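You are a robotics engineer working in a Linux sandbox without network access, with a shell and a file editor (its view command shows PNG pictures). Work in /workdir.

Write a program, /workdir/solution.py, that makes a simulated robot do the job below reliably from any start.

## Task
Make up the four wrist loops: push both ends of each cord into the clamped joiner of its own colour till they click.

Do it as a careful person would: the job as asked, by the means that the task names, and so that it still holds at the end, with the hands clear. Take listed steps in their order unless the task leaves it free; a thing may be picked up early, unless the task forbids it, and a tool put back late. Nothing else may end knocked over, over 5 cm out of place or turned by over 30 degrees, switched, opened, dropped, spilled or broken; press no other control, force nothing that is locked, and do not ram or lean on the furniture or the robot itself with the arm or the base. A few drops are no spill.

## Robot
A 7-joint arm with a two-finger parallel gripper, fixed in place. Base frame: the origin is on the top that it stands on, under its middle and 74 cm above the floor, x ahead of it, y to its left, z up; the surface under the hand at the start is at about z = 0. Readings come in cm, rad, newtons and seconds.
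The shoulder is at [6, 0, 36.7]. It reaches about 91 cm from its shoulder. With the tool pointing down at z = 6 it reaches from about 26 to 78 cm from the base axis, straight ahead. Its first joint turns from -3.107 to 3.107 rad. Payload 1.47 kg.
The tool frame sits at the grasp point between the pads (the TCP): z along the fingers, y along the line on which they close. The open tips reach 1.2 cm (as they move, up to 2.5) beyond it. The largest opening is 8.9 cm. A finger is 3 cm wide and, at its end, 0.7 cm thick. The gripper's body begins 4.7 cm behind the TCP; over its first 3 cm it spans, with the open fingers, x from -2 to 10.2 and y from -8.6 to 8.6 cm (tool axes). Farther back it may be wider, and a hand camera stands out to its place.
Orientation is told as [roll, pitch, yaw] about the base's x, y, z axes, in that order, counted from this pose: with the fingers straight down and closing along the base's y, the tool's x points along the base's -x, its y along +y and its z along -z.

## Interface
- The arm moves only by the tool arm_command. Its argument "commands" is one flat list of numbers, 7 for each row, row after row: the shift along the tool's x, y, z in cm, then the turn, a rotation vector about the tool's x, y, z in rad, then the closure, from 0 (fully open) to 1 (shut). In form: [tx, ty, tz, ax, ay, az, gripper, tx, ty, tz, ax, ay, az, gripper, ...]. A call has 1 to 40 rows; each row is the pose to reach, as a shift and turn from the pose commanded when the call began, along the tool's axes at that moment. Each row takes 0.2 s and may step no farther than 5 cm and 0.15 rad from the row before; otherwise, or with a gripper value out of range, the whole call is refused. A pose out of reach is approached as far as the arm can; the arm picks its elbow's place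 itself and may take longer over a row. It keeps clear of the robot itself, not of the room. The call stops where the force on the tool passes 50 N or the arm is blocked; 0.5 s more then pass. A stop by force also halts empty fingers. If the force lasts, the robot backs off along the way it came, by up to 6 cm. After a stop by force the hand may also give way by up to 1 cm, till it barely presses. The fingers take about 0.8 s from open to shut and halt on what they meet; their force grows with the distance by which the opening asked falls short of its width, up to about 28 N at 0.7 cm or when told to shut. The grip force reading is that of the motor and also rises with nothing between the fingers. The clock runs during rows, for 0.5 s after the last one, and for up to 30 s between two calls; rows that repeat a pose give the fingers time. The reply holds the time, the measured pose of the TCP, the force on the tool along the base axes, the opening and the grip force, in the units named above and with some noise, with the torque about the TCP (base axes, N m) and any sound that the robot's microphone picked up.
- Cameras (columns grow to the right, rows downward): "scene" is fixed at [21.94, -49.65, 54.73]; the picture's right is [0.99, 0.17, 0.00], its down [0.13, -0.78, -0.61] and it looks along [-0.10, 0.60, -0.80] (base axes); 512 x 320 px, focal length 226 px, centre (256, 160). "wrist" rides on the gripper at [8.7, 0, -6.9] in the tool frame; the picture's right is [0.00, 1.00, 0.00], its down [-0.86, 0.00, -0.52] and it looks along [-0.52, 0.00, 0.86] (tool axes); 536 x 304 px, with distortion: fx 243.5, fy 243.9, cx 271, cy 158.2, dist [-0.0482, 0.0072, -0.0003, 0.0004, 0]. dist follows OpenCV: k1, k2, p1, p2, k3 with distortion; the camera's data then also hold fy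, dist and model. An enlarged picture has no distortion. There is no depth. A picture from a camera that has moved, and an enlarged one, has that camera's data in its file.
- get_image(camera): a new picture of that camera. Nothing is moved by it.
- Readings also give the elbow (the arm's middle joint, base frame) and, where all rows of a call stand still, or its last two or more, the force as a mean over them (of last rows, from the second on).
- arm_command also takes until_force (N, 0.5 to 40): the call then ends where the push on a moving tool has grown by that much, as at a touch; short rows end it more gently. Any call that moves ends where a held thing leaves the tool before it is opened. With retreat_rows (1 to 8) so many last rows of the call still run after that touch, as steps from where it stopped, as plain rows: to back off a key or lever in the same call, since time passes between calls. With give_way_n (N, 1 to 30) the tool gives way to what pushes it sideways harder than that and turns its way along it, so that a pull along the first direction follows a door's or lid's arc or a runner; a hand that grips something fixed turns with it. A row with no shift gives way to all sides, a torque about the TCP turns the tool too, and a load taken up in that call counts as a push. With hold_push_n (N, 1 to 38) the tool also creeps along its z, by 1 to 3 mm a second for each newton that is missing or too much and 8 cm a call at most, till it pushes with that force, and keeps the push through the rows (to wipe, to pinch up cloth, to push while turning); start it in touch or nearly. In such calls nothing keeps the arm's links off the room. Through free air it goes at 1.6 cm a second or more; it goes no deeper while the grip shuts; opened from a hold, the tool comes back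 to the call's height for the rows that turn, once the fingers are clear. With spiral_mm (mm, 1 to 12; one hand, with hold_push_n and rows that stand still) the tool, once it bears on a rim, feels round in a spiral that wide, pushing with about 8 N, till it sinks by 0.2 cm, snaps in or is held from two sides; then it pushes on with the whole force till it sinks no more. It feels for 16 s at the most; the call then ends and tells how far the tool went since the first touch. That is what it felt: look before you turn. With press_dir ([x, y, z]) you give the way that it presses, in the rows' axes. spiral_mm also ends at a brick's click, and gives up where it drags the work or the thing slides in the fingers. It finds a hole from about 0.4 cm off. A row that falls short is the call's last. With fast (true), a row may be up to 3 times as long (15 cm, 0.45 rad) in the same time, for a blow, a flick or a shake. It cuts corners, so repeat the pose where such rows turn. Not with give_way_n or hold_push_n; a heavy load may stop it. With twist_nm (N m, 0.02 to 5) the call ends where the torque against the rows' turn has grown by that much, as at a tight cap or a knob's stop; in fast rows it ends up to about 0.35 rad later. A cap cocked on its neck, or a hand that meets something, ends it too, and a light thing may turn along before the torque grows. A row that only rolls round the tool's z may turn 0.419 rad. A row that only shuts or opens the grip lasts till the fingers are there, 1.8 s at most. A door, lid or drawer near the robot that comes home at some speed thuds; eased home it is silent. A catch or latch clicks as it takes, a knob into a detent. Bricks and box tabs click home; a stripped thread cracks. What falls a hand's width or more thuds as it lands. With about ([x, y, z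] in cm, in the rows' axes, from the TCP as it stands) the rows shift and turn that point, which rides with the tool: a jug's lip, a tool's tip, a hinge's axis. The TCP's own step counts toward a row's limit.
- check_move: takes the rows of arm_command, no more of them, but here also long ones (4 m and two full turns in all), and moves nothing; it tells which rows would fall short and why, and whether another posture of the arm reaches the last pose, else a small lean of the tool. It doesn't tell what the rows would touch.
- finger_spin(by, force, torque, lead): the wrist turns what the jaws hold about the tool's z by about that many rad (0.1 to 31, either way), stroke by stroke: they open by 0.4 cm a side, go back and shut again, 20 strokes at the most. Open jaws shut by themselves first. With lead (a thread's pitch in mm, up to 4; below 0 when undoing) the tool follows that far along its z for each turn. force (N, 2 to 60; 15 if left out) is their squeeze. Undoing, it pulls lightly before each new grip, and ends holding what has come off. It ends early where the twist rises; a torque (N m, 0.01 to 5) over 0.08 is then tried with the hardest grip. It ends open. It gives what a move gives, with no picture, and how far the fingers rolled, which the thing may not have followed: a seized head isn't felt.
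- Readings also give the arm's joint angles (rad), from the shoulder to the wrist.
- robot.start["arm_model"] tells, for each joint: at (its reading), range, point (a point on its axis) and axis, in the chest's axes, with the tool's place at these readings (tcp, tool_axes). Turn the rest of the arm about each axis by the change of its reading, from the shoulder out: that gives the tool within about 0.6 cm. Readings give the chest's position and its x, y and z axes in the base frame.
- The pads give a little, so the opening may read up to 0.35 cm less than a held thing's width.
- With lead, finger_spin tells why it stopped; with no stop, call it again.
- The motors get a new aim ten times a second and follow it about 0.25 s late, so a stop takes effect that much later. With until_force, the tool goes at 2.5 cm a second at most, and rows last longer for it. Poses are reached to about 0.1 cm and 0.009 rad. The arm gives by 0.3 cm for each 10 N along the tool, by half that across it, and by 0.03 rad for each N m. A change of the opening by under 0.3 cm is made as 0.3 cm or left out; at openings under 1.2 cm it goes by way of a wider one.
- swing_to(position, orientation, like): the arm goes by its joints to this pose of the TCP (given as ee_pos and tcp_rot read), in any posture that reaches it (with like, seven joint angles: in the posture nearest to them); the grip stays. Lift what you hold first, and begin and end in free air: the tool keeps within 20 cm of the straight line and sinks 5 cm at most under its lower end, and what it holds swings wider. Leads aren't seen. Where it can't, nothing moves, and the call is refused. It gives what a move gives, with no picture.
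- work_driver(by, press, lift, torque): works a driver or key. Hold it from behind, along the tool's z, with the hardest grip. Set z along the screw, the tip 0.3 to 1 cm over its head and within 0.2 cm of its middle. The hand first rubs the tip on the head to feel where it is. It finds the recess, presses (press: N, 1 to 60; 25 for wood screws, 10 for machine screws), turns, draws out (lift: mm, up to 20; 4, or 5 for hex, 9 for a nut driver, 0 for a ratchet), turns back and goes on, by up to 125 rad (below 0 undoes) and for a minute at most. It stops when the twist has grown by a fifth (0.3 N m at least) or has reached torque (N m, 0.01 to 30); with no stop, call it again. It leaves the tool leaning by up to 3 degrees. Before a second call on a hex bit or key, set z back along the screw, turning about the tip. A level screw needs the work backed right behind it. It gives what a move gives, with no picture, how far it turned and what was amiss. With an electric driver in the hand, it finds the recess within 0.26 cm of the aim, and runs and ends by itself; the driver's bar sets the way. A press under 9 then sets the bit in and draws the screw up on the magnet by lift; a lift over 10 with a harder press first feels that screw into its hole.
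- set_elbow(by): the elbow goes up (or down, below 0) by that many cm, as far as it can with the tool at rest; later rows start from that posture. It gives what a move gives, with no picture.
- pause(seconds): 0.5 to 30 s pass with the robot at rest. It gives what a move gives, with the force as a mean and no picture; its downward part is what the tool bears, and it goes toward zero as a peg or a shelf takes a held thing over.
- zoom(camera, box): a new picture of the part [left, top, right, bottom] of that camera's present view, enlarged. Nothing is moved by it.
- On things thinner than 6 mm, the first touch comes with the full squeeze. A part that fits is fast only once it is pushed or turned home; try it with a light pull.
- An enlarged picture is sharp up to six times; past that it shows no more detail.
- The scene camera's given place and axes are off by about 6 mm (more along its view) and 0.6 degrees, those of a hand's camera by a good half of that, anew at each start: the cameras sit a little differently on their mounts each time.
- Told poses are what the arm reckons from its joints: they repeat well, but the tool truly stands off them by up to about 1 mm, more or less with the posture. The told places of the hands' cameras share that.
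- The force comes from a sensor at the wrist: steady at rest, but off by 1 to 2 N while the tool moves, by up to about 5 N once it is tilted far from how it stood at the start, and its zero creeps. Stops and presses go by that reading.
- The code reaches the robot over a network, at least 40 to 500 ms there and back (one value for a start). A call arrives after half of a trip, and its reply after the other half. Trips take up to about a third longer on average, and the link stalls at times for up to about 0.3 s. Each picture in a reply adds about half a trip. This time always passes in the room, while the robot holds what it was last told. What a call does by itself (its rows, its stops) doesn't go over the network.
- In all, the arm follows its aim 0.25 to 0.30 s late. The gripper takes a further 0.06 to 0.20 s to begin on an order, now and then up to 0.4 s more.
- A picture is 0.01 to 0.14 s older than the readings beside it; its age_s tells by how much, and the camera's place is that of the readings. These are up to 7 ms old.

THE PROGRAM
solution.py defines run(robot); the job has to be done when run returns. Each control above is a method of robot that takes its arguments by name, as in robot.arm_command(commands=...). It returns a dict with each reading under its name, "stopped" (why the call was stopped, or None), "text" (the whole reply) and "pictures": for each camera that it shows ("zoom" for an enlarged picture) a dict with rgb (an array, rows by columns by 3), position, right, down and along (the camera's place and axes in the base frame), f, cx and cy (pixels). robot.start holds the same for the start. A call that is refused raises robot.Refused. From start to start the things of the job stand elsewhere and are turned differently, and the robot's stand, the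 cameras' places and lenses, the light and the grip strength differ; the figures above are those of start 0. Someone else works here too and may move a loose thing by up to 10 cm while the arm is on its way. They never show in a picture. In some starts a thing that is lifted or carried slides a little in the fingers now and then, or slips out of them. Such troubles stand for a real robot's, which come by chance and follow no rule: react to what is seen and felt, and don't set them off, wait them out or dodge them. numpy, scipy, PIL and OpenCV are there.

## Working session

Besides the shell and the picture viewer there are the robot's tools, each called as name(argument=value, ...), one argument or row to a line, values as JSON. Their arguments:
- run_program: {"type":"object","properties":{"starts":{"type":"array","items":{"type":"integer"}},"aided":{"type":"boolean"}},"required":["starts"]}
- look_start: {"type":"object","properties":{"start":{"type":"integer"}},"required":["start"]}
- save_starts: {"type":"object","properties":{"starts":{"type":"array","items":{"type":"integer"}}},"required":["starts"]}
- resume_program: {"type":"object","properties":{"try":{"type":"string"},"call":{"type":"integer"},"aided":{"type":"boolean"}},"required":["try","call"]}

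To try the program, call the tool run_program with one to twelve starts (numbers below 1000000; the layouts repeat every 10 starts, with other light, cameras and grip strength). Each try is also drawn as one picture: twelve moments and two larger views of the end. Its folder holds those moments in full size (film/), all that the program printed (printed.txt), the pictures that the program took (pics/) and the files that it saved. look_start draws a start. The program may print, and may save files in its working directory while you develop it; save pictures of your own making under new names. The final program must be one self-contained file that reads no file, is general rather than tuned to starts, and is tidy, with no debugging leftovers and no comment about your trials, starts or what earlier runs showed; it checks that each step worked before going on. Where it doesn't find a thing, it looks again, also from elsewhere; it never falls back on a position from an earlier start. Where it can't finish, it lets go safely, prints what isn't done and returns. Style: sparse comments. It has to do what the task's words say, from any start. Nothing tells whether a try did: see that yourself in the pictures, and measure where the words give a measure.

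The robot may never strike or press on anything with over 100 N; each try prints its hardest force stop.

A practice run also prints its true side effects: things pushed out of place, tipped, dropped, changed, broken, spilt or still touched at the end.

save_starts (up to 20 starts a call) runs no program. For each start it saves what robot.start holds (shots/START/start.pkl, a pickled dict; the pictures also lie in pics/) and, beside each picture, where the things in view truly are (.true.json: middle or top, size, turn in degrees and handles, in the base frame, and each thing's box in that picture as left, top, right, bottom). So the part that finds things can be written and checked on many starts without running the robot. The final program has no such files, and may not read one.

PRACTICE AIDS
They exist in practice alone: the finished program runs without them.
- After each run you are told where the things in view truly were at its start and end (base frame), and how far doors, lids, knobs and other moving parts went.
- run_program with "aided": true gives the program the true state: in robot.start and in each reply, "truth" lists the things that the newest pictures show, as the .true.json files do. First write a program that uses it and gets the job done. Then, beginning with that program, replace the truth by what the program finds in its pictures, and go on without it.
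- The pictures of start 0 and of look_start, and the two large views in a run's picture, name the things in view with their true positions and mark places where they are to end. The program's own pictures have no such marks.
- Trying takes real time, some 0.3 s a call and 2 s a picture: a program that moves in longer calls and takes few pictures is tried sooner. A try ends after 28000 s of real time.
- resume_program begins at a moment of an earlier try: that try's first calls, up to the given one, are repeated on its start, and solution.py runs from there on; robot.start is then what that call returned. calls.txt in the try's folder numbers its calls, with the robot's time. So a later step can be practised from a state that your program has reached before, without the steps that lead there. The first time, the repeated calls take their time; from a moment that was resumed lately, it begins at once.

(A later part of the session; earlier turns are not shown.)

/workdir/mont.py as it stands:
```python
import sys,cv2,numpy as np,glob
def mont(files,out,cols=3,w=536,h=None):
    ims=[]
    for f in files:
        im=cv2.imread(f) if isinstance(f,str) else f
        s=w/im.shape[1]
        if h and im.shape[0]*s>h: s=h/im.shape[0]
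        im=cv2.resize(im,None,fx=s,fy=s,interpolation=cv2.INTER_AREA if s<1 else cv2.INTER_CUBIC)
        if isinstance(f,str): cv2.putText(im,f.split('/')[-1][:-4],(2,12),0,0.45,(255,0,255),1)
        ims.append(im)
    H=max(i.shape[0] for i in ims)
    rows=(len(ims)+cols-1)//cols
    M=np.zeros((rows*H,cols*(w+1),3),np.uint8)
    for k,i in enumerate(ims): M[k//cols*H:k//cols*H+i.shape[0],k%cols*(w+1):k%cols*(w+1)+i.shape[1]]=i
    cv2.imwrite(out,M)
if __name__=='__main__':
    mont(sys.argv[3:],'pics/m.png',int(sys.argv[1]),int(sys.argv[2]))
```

View /workdir/runs/021_start44/film.png

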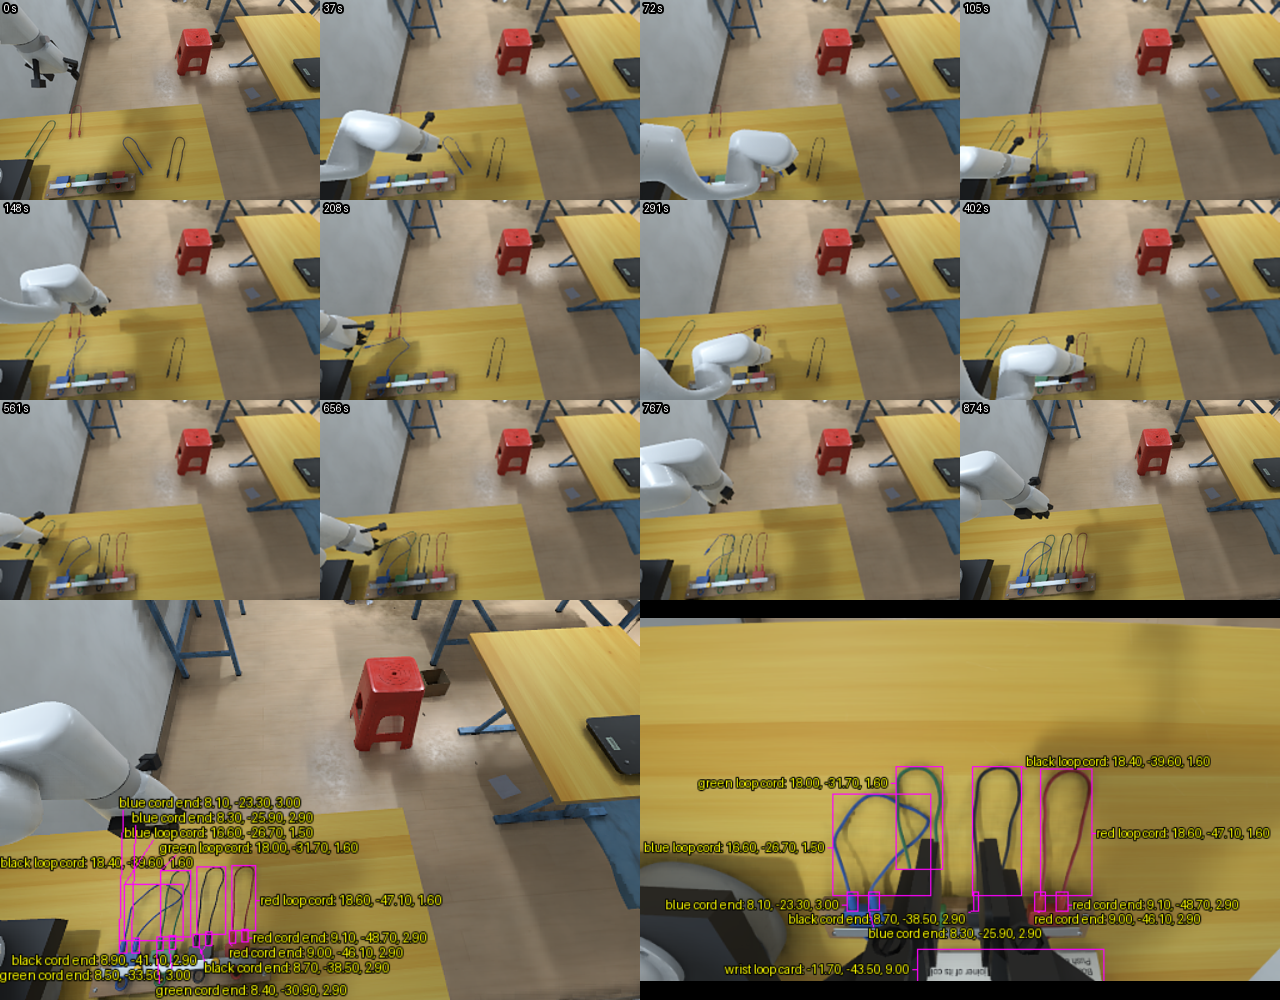

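View /workdir/pics/m.png

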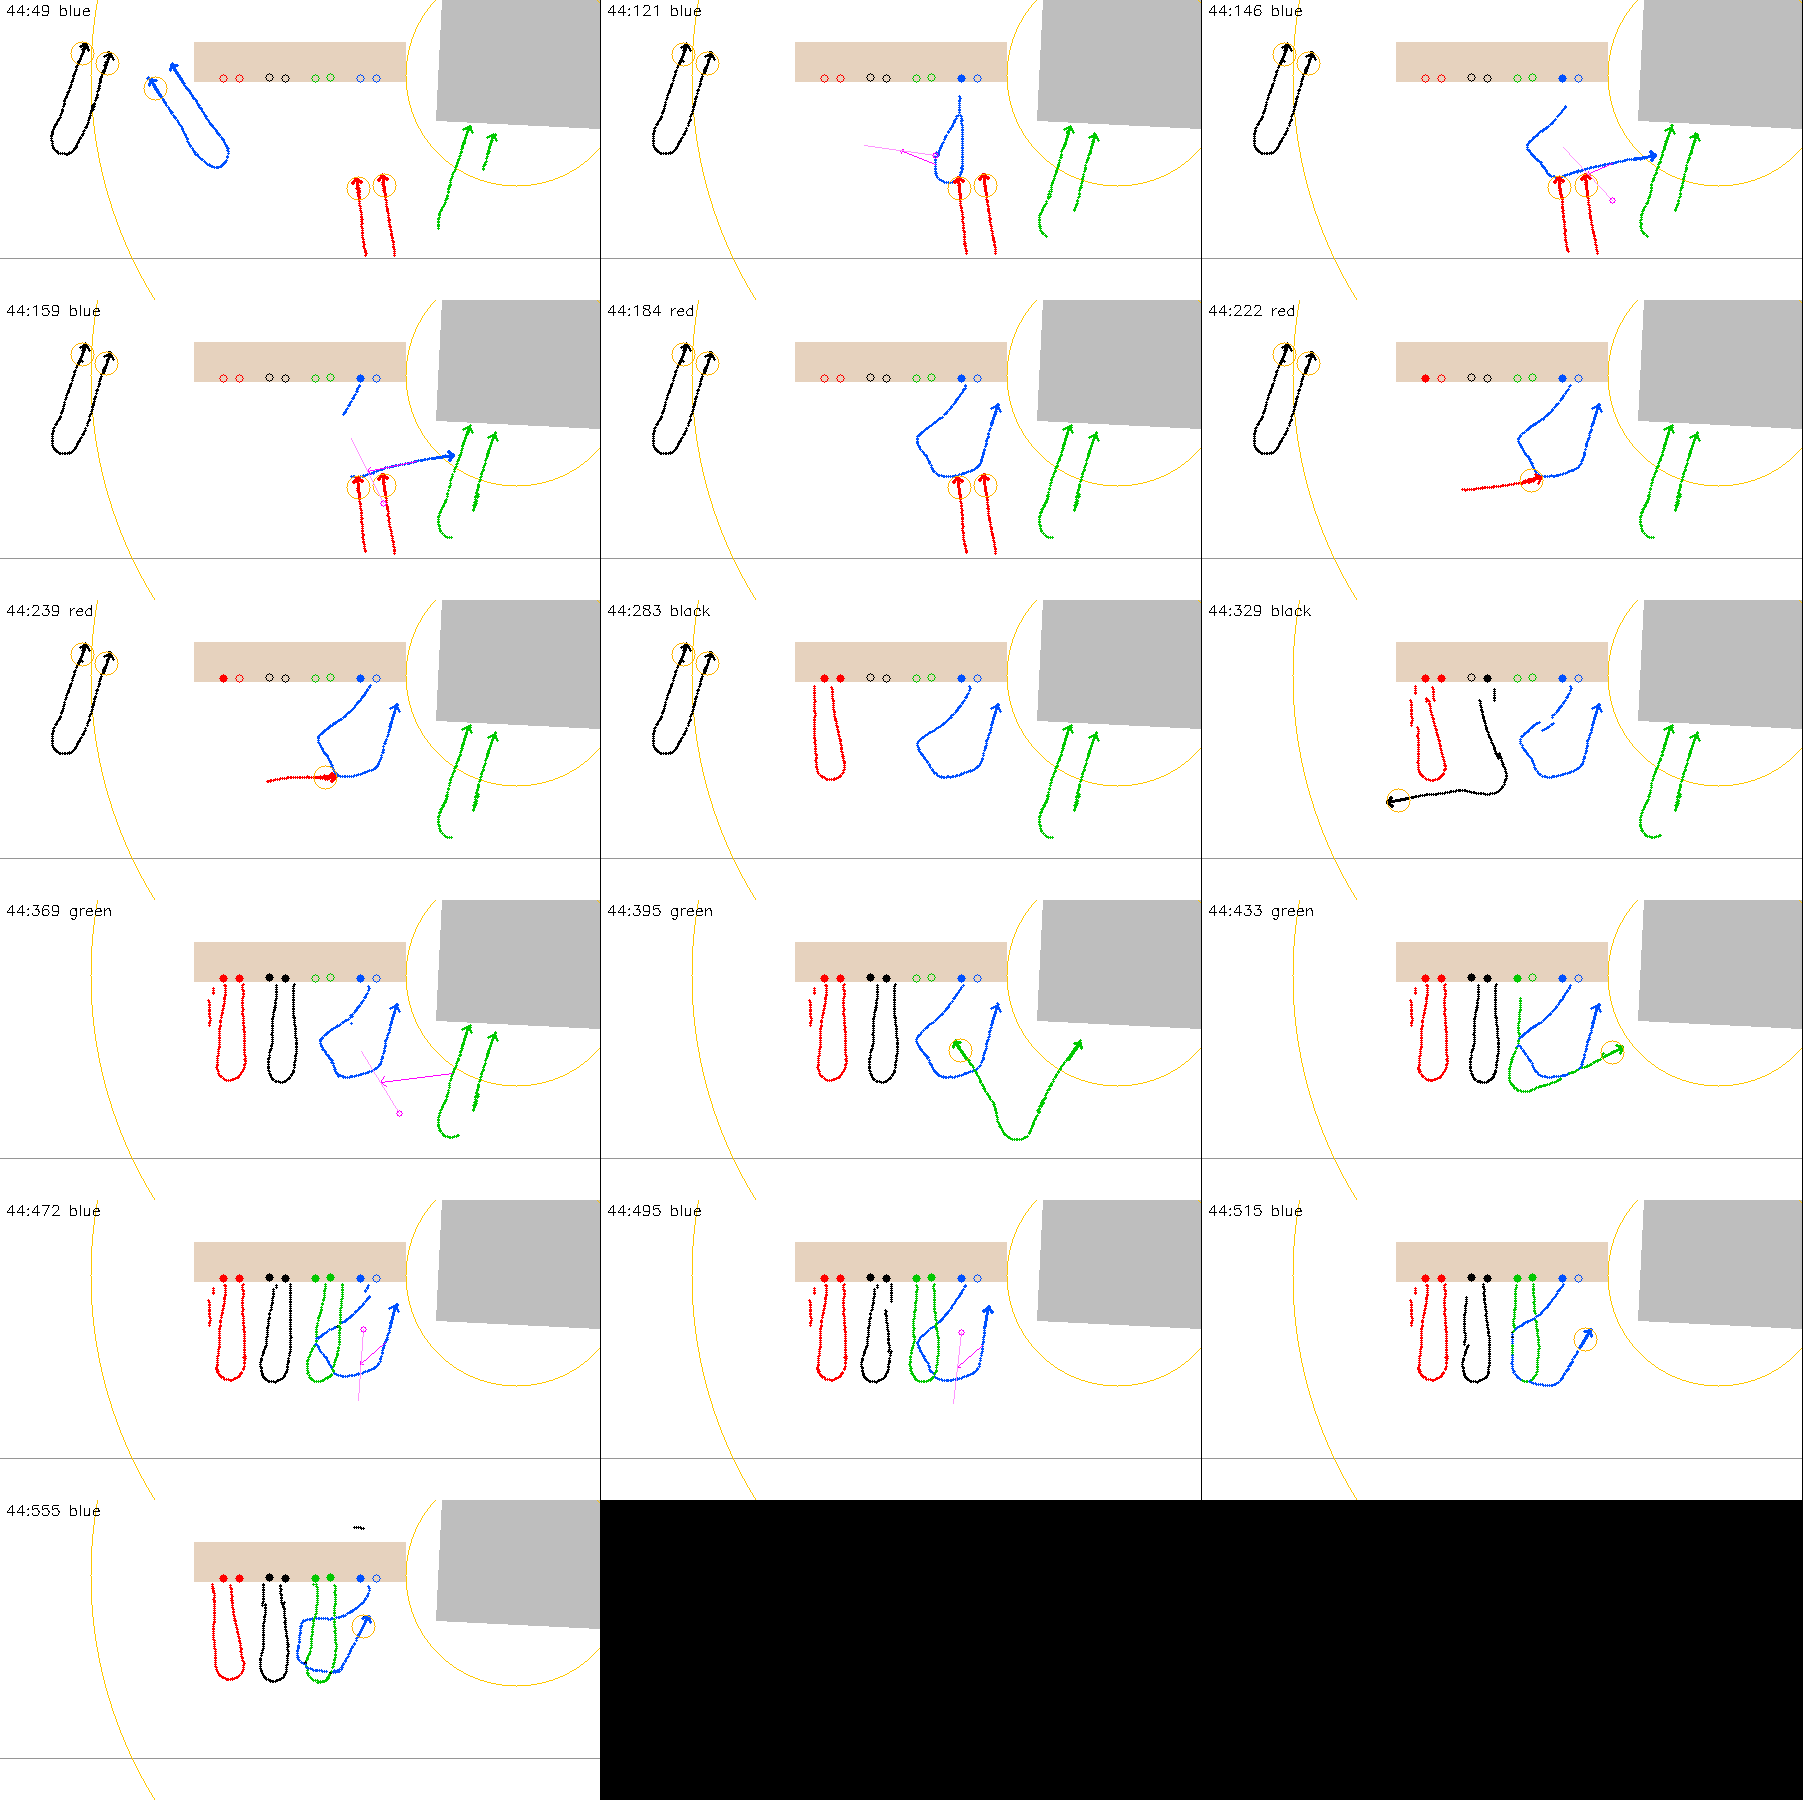

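```bash
cd /workdir && ls runs/021_start44/film runs/021_start44/pics | head -40; cat raw.py; cat dev.py | head -60
```

```text
runs/021_start44/film:
00_0s.png
01_37s.png
02_72s.png
03_105s.png
04_148s.png
05_208s.png
06_291s.png
07_402s.png
08_561s.png
09_656s.png
10_767s.png
11_874s.png

runs/021_start44/pics:
000_scene.json
000_scene.png
000_wrist.json
000_wrist.png
010_wrist.json
010_wrist.png
013_zoom.json
013_zoom.png
018_zoom.json
018_zoom.png
021_zoom.json
021_zoom.png
025_zoom.json
025_zoom.png
029_zoom.json
029_zoom.png
034_zoom.json
034_zoom.png
040_zoom.json
040_zoom.png
043_zoom.json
043_zoom.png
047_zoom.json
047_zoom.png
050_zoom.json
# usage: raw.py COLS run:n ...
from dev import *
G=code(); globals().update(G)
ims=[]; DD={}
for a in sys.argv[2:]:
    r,n=a.split(':'); n=int(n); r=sorted(glob.glob('runs/*'+r))[-1][5:] if not r.startswith('0') else r
    if r not in DD: DD={r:load(r,G)}
    D=DD[r]; n=max(k for k in D['views'] if k<=n); v=D['views'][n]
    im=np.ascontiguousarray(np.uint8(v.rgb)[...,::-1]); cv2.putText(im,r[-2:]+':'+str(n)+' '+v.who[1],(2,14),0,.5,(255,255,255),1); ims.append(im)
c=int(sys.argv[1]); mont(ims,'pics/m.png',c,1800//c,1800//c*304//536)
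import pickle,sys,glob,time,cv2,numpy as np
from mont import mont
np.set_printoptions(precision=2,suppress=True,linewidth=170)
def code(*parts):
    G={}
    src=''.join(open(f).read() for f in sorted(glob.glob('parts/[a-e]_*.py')))
    open('/tmp/all.py','w').write(src)
    exec(compile(src,'/tmp/all.py','exec'),G); return G
BGR=[(0,0,255),(0,0,0),(0,200,0),(255,80,0)]
def draw(S,cords,plugs,truth=None):
    im=np.ascontiguousarray(np.uint8(np.clip(S.patch*np.where(S.table,1,np.where(S.seen,.55,.2))[...,None],0,255))[...,::-1])
    P=lambda p:tuple(int(round(x)) for x in S.grid.pixels(p))
    for c in cords: cv2.circle(im,P(c[:2]),1,[(160,160,255),(255,255,255),(120,255,120),(255,255,0)][int(c[3])],-1)
    for k,p in plugs:
        cv2.arrowedLine(im,P(p.place(-1.75,0.)),P(p.place(1.75,0.)),(255,0,255),1,tipLength=.25); cv2.circle(im,P(p.middle),22,BGR[k],1)
    r,c=np.nonzero(S.seen)
    if len(r): im=im[r.min():r.max()+1,c.min():c.max()+1]
    return np.ascontiguousarray(im[::-1])
def load(run,G):
    D=pickle.load(open(f'runs/{run}/dbg.pkl','rb'))
    D['rail']=G['Rail'](*D['rail']); V={}
    for n,who,p,T in D['pics']:
        p['rgb']=cv2.imdecode(p['rgb'],1); V[n]=G['View'](p,D['mount']); V[n].who=who; V[n].truth=T
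    D['views']=V
    for n,a,h,shape in D['sights']:
        V[n].hidden=np.unpackbits(h)[:shape[0]*shape[1]].reshape(shape); V[n].args=a
    return D
def scat(x,y,cols,title='',S=560,lim=None):
    im=np.full((S,S,3),255,np.uint8); x0,x1,y0,y1=lim or (*np.percentile(x,[.1,99.9]),*np.percentile(y,[.1,99.9]))
    X=lambda v:int((v-x0)/(x1-x0)*(S-1)); Y=lambda v:int((y1-v)/(y1-y0)*(S-1))
    for lo,hi,f,ax in ((x0,x1,X,0),(y0,y1,Y,1)):
        st=10**np.floor(np.log10((hi-lo)/2)); st*=[1,2,5][int(np.searchsorted([10,20],(hi-lo)/st))] if (hi-lo)/st>=5 else .5
        for t in np.arange(np.ceil(lo/st)*st,hi,st):
            p=f(t); cv2.line(im,*(((p,0),(p,S)) if ax==0 else ((0,p),(S,p))),(220,220,220)); cv2.putText(im,'%.3g'%round(t,6),(p,S-4) if ax==0 else (2,p),0,.4,(90,90,90))
    for a,b,c in zip(x,y,cols): cv2.circle(im,(X(a),Y(b)),1,c,-1)
    cv2.putText(im,title,(50,14),0,.5,(0,0,0)); return im
```

```bash
cd /workdir && awk '$1>=478 && $1<=536' runs/021_start44/trace.txt | cut -c1-150; python3 raw.py 2 021_start44:495 021_start44:515 021_start44:555 021_start44:592 021_start44:598 021_start44:479
```

```text
478 709.9 travel<go<hover_over [18.96, -21.62, 11.95] [0.001, 0.002, 2.934] F [0.2, -0.7, 0.0] w 1.6 0.0 q [-1.4, -0.22, 0.47, 3.01, 0.3, 0.34, -1.03]
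479 zoom close_up<pinch<g 3.19 times; it has an f, cx and cy of its own 
480 711.7 open_to<shut_round<pinch [18.96, -21.64, 11.94] [0.0, 0.002, 2.934] F [0.34, -1.11, 0.07] w 1.92 0.0 q [-1.4, -0.22, 0.47, 3.01, 0.3, 0.35, 
481 713.1 straight<shut_round<pinch [19.22, -21.52, 5.73] [0.002, 0.002, 2.953] F [0.7, 0.1, 0.5] w 1.92 0.1 q [-1.32, 0.19, 0.09, 2.93, -0.75, 0.02, 
482 714.7 straight<shut_round<pinch [19.13, -21.48, 3.69] [0.0, 0.002, 2.953] F [0.2, -0.8, 0.3] w 1.92 0.0 q [-1.02, 0.32, -0.22, 2.89, -0.87, -0.09,
483 715.6 straight<settle<shut_round [19.13, -21.49, 3.7] [0.0, 0.002, 2.962] F [0.3, -0.7, 0.3] w 1.92 0.1 q [-1.02, 0.32, -0.22, 2.89, -0.88, -0.09,
484 718.8 straight<shut_round<pinch [19.19, -21.49, 2.53] [0.0, 0.002, 2.962] F [0.3, -0.6, 0.1] w 1.24 0.0 q [-0.91, 0.4, -0.32, 2.87, -0.86, -0.16, 
485 719.9 straight<shut_round<pinch [19.21, -21.51, 2.55] [0.002, -0.002, 2.958] F [0.4, -0.7, 0.1] w 1.76 0.2 q [-0.91, 0.39, -0.32, 2.87, -0.86, -0.
486 721.3 open_to<shut_round<pinch [19.19, -21.5, 2.53] [0.0, -0.002, 2.958] F [0.43, -0.68, 0.19] w 0.32 28.2 q [-0.91, 0.39, -0.32, 2.87, -0.86, -0.
487 723.8 straight<rise<shift_cord [19.13, -21.46, 7.02] [0.0, -0.002, 2.958] F [0.4, -0.6, 0.3] w 0.32 27.8 q [-1.53, 0.11, 0.36, 2.97, -0.51, 0.08, 
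488 726.2 travel<shift_cord<g [23.01, -23.68, 7.0] [0.002, -0.005, -2.752] F [0.2, -1.0, 0.3] w 0.32 28.0 q [-1.56, 0.2, 0.46, 2.83, -0.62, 0.16, -0.8
489 728.6 straight<set_down<shift_cord [22.98, -23.6, 2.86] [0.0, -0.005, -2.752] F [0.0, -0.8, 0.4] w 0.32 27.7 q [-1.25, 0.4, 0.07, 2.72, -1.07, 0.0
490 730.3 open_to<set_down<shift_cord [22.98, -23.62, 2.86] [0.0, -0.005, -2.752] F [-0.09, -0.75, 0.46] w 1.64 0.2 q [-1.25, 0.4, 0.07, 2.72, -1.07, 
491 731.9 straight<rise<set_down [22.97, -23.65, 9.52] [0.0, -0.005, -2.751] F [0.4, -0.8, 0.0] w 1.64 0.0 q [-1.83, 0.05, 0.83, 2.88, -0.19, 0.23, -1
492 check_move can_travel<way_to<go every row is in reach 
493 734.5 travel<go<look_at [30.82, -37.4, 20.9] [-0.002, 0.455, -2.094] F [-0.2, -0.9, 0.3] w 1.64 0.1 q [-1.95, 0.42, 0.87, 2.05, 0.08, 1.07, -2.18]
494 735.6 raise_elbow<travel<go [30.75, -37.41, 20.89] [-0.002, 0.455, -2.096] F [-0.4, -1.0, 0.5] w 1.64 0.0 q [-1.81, 0.36, 0.71, 2.05, 0.16, 1.08, 
495 zoom close_up<look_at<find_again 1.15 times; it has an f, cx and cy of its own 
496 check_move can_travel<way_to<go every row is in reach 
497 738.2 travel<go<hover_over [25.58, -29.83, 16.43] [0.003, 0.227, -2.679] F [0.0, -0.7, 0.4] w 1.64 0.1 q [-1.8, -0.07, 0.74, 2.64, 0.5, 0.6, -1.95
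498 740.1 travel<go<hover_over [20.5, -22.19, 11.96] [0.004, 0.002, 3.026] F [0.0, -0.9, 0.1] w 1.64 0.1 q [-1.81, -0.25, 0.98, 2.95, 0.57, 0.38, -1.2
499 741.5 raise_elbow<travel<go [20.51, -22.22, 11.96] [0.004, 0.002, 3.026] F [0.0, -0.9, 0.4] w 1.64 0.1 q [-1.45, -0.18, 0.54, 2.97, 0.28, 0.34, -1
500 zoom close_up<pinch<g 3.15 times; it has an f, cx and cy of its own 
501 742.7 open_to<shut_round<pinch [20.52, -22.24, 11.97] [0.004, 0.004, 3.026] F [-0.03, -0.84, 0.3] w 1.64 0.1 q [-1.45, -0.18, 0.54, 2.97, 0.28, 0.
502 744.1 straight<shut_round<pinch [20.34, -22.16, 5.67] [-0.003, -0.002, 3.04] F [0.3, -0.9, 0.4] w 1.64 0.0 q [-1.32, 0.21, 0.15, 2.9, -0.65, 0.05,
503 745.6 straight<shut_round<pinch [20.3, -22.11, 3.73] [-0.003, -0.002, 3.04] F [0.1, -0.9, 0.4] w 1.64 0.1 q [-1.09, 0.32, -0.11, 2.86, -0.77, -0.0
504 748.8 straight<shut_round<pinch [20.3, -22.17, 2.53] [-0.002, -0.002, 3.04] F [0.4, -0.6, 0.7] w 1.92 0.0 q [-0.97, 0.39, -0.21, 2.84, -0.77, -0.1
505 749.9 straight<shut_round<pinch [20.31, -22.1, 2.53] [-0.002, -0.002, 3.04] F [0.1, -0.9, 0.7] w 1.92 0.1 q [-0.97, 0.39, -0.22, 2.85, -0.77, -0.1
506 751.0 open_to<shut_round<pinch [20.31, -22.1, 2.53] [-0.002, -0.002, 3.04] F [0.28, -0.99, 0.52] w 0.32 28.3 q [-0.97, 0.39, -0.22, 2.85, -0.77, -
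507 753.5 straight<rise<shift_cord [20.26, -22.06, 6.95] [-0.003, -0.002, 3.039] F [-0.1, -0.9, 0.2] w 0.32 28.2 q [-1.49, 0.13, 0.36, 2.94, -0.48, 0.
508 756.6 travel<shift_cord<g [24.55, -26.1, 7.05] [-0.002, 0.0, 3.023] F [0.2, -0.9, 0.3] w 0.32 28.1 q [-1.42, 0.24, 0.36, 2.75, -0.45, 0.19, -0.5] 
509 759.0 straight<set_down<shift_cord [24.48, -26.23, 2.94] [-0.002, 0.0, 3.023] F [0.1, -0.7, 0.3] w 0.32 27.5 q [-1.19, 0.41, 0.09, 2.69, -0.65, 0.
510 760.3 open_to<set_down<shift_cord [24.48, -26.22, 2.94] [-0.002, 0.0, 3.023] F [0.18, -0.76, 0.48] w 1.64 0.1 q [-1.19, 0.41, 0.09, 2.69, -0.65, 0
511 761.8 straight<rise<set_down [24.51, -26.15, 9.51] [-0.002, 0.0, 3.023] F [0.3, -0.7, 0.5] w 1.64 0.0 q [-1.55, 0.12, 0.54, 2.78, -0.23, 0.27, -0.
512 check_move can_travel<way_to<go every row is in reach 
513 763.8 travel<go<look_at [29.46, -31.05, 15.19] [0.002, 0.113, -2.676] F [-0.2, -0.6, 0.3] w 1.64 0.0 q [-1.67, 0.09, 0.7, 2.56, 0.12, 0.5, -1.54] 
514 765.7 travel<go<look_at [34.59, -35.78, 20.75] [0.0, 0.218, -2.096] F [-0.2, -0.9, 0.0] w 1.64 0.0 q [-1.77, 0.28, 0.83, 2.17, -0.01, 0.88, -2.0] 
515 zoom close_up<look_at<find_again 1.09 times; it has an f, cx and cy of its own 
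516 check_move can_travel<way_to<go would fall short: row 6, 7, 8 (row 6: joint 7 at its end (1 is at the shoulder); short by 0.2 cm and 0.785 rad; an
517 check_move can_travel<way_to<go would fall short: row 7, 8, 9 (row 7: joint 7 at its end (1 is at the shoulder); short by 0.2 cm and 0.716 rad; an
518 768.3 travel<go<hover_over [28.24, -35.62, 19.99] [0.0, 0.0, -2.21] F [0.5, -0.9, 0.3] w 1.64 0.1 q [-1.79, 0.05, 0.78, 2.4, -0.06, 0.7, -1.9] e [
519 770.1 swing_upright<go<hover_over [28.27, -35.52, 19.98] [0.0, 0.002, -3.098] F [0.6, -0.8, 0.4] w 1.64 0.0 q [-1.13, 0.04, 0.12, 2.4, -0.0, 0.7, 
520 check_move can_travel<way_to<go every row is in reach 
521 772.4 travel<go<hover_over [26.86, -32.8, 18.03] [0.0, 0.002, 2.28] F [0.1, -0.7, 0.2] w 1.64 0.1 q [-1.09, -0.01, 0.09, 2.53, 0.0, 0.62, -0.14] e
522 774.5 travel<go<hover_over [25.44, -30.02, 16.01] [0.0, 0.0, 1.374] F [-0.1, -1.3, 0.3] w 1.64 0.1 q [-1.08, -0.04, 0.08, 2.65, 0.01, 0.54, 0.76] 
523 776.7 travel<go<hover_over [24.05, -27.16, 14.0] [0.002, -0.002, 0.461] F [0.4, -0.6, 0.4] w 1.64 0.2 q [-1.09, -0.07, 0.11, 2.76, 0.02, 0.44, 1.6
524 779.0 travel<go<hover_over [22.5, -24.42, 12.03] [-0.002, 0.0, -0.438] F [0.3, -0.8, 0.5] w 1.64 0.2 q [-1.12, -0.08, 0.16, 2.88, 0.03, 0.34, 2.58
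525 zoom close_up<pinch<g 3.30 times; it has an f, cx and cy of its own 
526 780.3 open_to<shut_round<pinch [22.47, -24.41, 12.01] [-0.002, 0.0, -0.436] F [0.3, -0.84, 0.41] w 1.64 0.0 q [-1.12, -0.08, 0.16, 2.88, 0.03, 0.3
527 781.6 straight<shut_round<pinch [22.65, -24.5, 5.71] [-0.002, 0.003, -0.487] F [0.2, -0.8, 0.4] w 1.64 0.0 q [-1.11, 0.24, 0.08, 2.83, -0.26, 0.08
528 783.1 straight<shut_round<pinch [22.6, -24.43, 3.75] [-0.002, 0.002, -0.485] F [-0.1, -1.1, 0.1] w 1.64 0.1 q [-1.03, 0.33, -0.01, 2.81, -0.28, 0.
529 786.3 straight<shut_round<pinch [22.57, -24.44, 2.53] [-0.002, 0.003, -0.485] F [-0.2, -0.6, 1.0] w 1.64 0.1 q [-0.98, 0.39, -0.03, 2.8, -0.16, -0
530 787.4 straight<shut_round<pinch [22.57, -24.45, 2.53] [-0.002, 0.003, -0.485] F [0.0, -0.8, 0.7] w 1.64 0.1 q [-0.98, 0.39, -0.03, 2.8, -0.16, -0.
531 788.8 open_to<shut_round<pinch [22.59, -24.43, 2.53] [0.002, -0.005, -0.487] F [-0.05, -0.77, 0.53] w 0.32 27.6 q [-1.0, 0.39, -0.01, 2.8, -0.16, 
532 791.4 straight<rise<shift_cord [22.57, -24.46, 6.99] [0.002, -0.005, -0.487] F [0.3, -0.8, 0.3] w 0.32 27.7 q [-1.01, 0.17, 0.03, 2.85, 0.0, 0.12,
533 793.9 travel<shift_cord<g [20.52, -28.34, 6.99] [0.002, 0.002, -0.449] F [0.4, -0.7, 0.6] w 0.32 27.9 q [-1.1, 0.21, 0.0, 2.77, -0.0, 0.16, 2.49] 
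534 796.2 straight<set_down<shift_cord [20.56, -28.42, 2.88] [0.0, 0.002, -0.449] F [0.2, -0.6, 0.6] w 0.32 27.9 q [-1.09, 0.39, 0.0, 2.73, 0.01, 0.02
535 797.6 open_to<set_down<shift_cord [20.56, -28.41, 2.88] [0.002, 0.002, -0.449] F [0.26, -0.63, 0.47] w 1.64 0.1 q [-1.09, 0.39, 0.0, 2.73, 0.01, 0
536 799.1 straight<rise<set_down [20.52, -28.28, 9.48] [0.002, 0.002, -0.449] F [0.1, -0.9, 0.2] w 1.64 0.3 q [-1.06, 0.1, -0.03, 2.79, 0.01, 0.26, 2.
```

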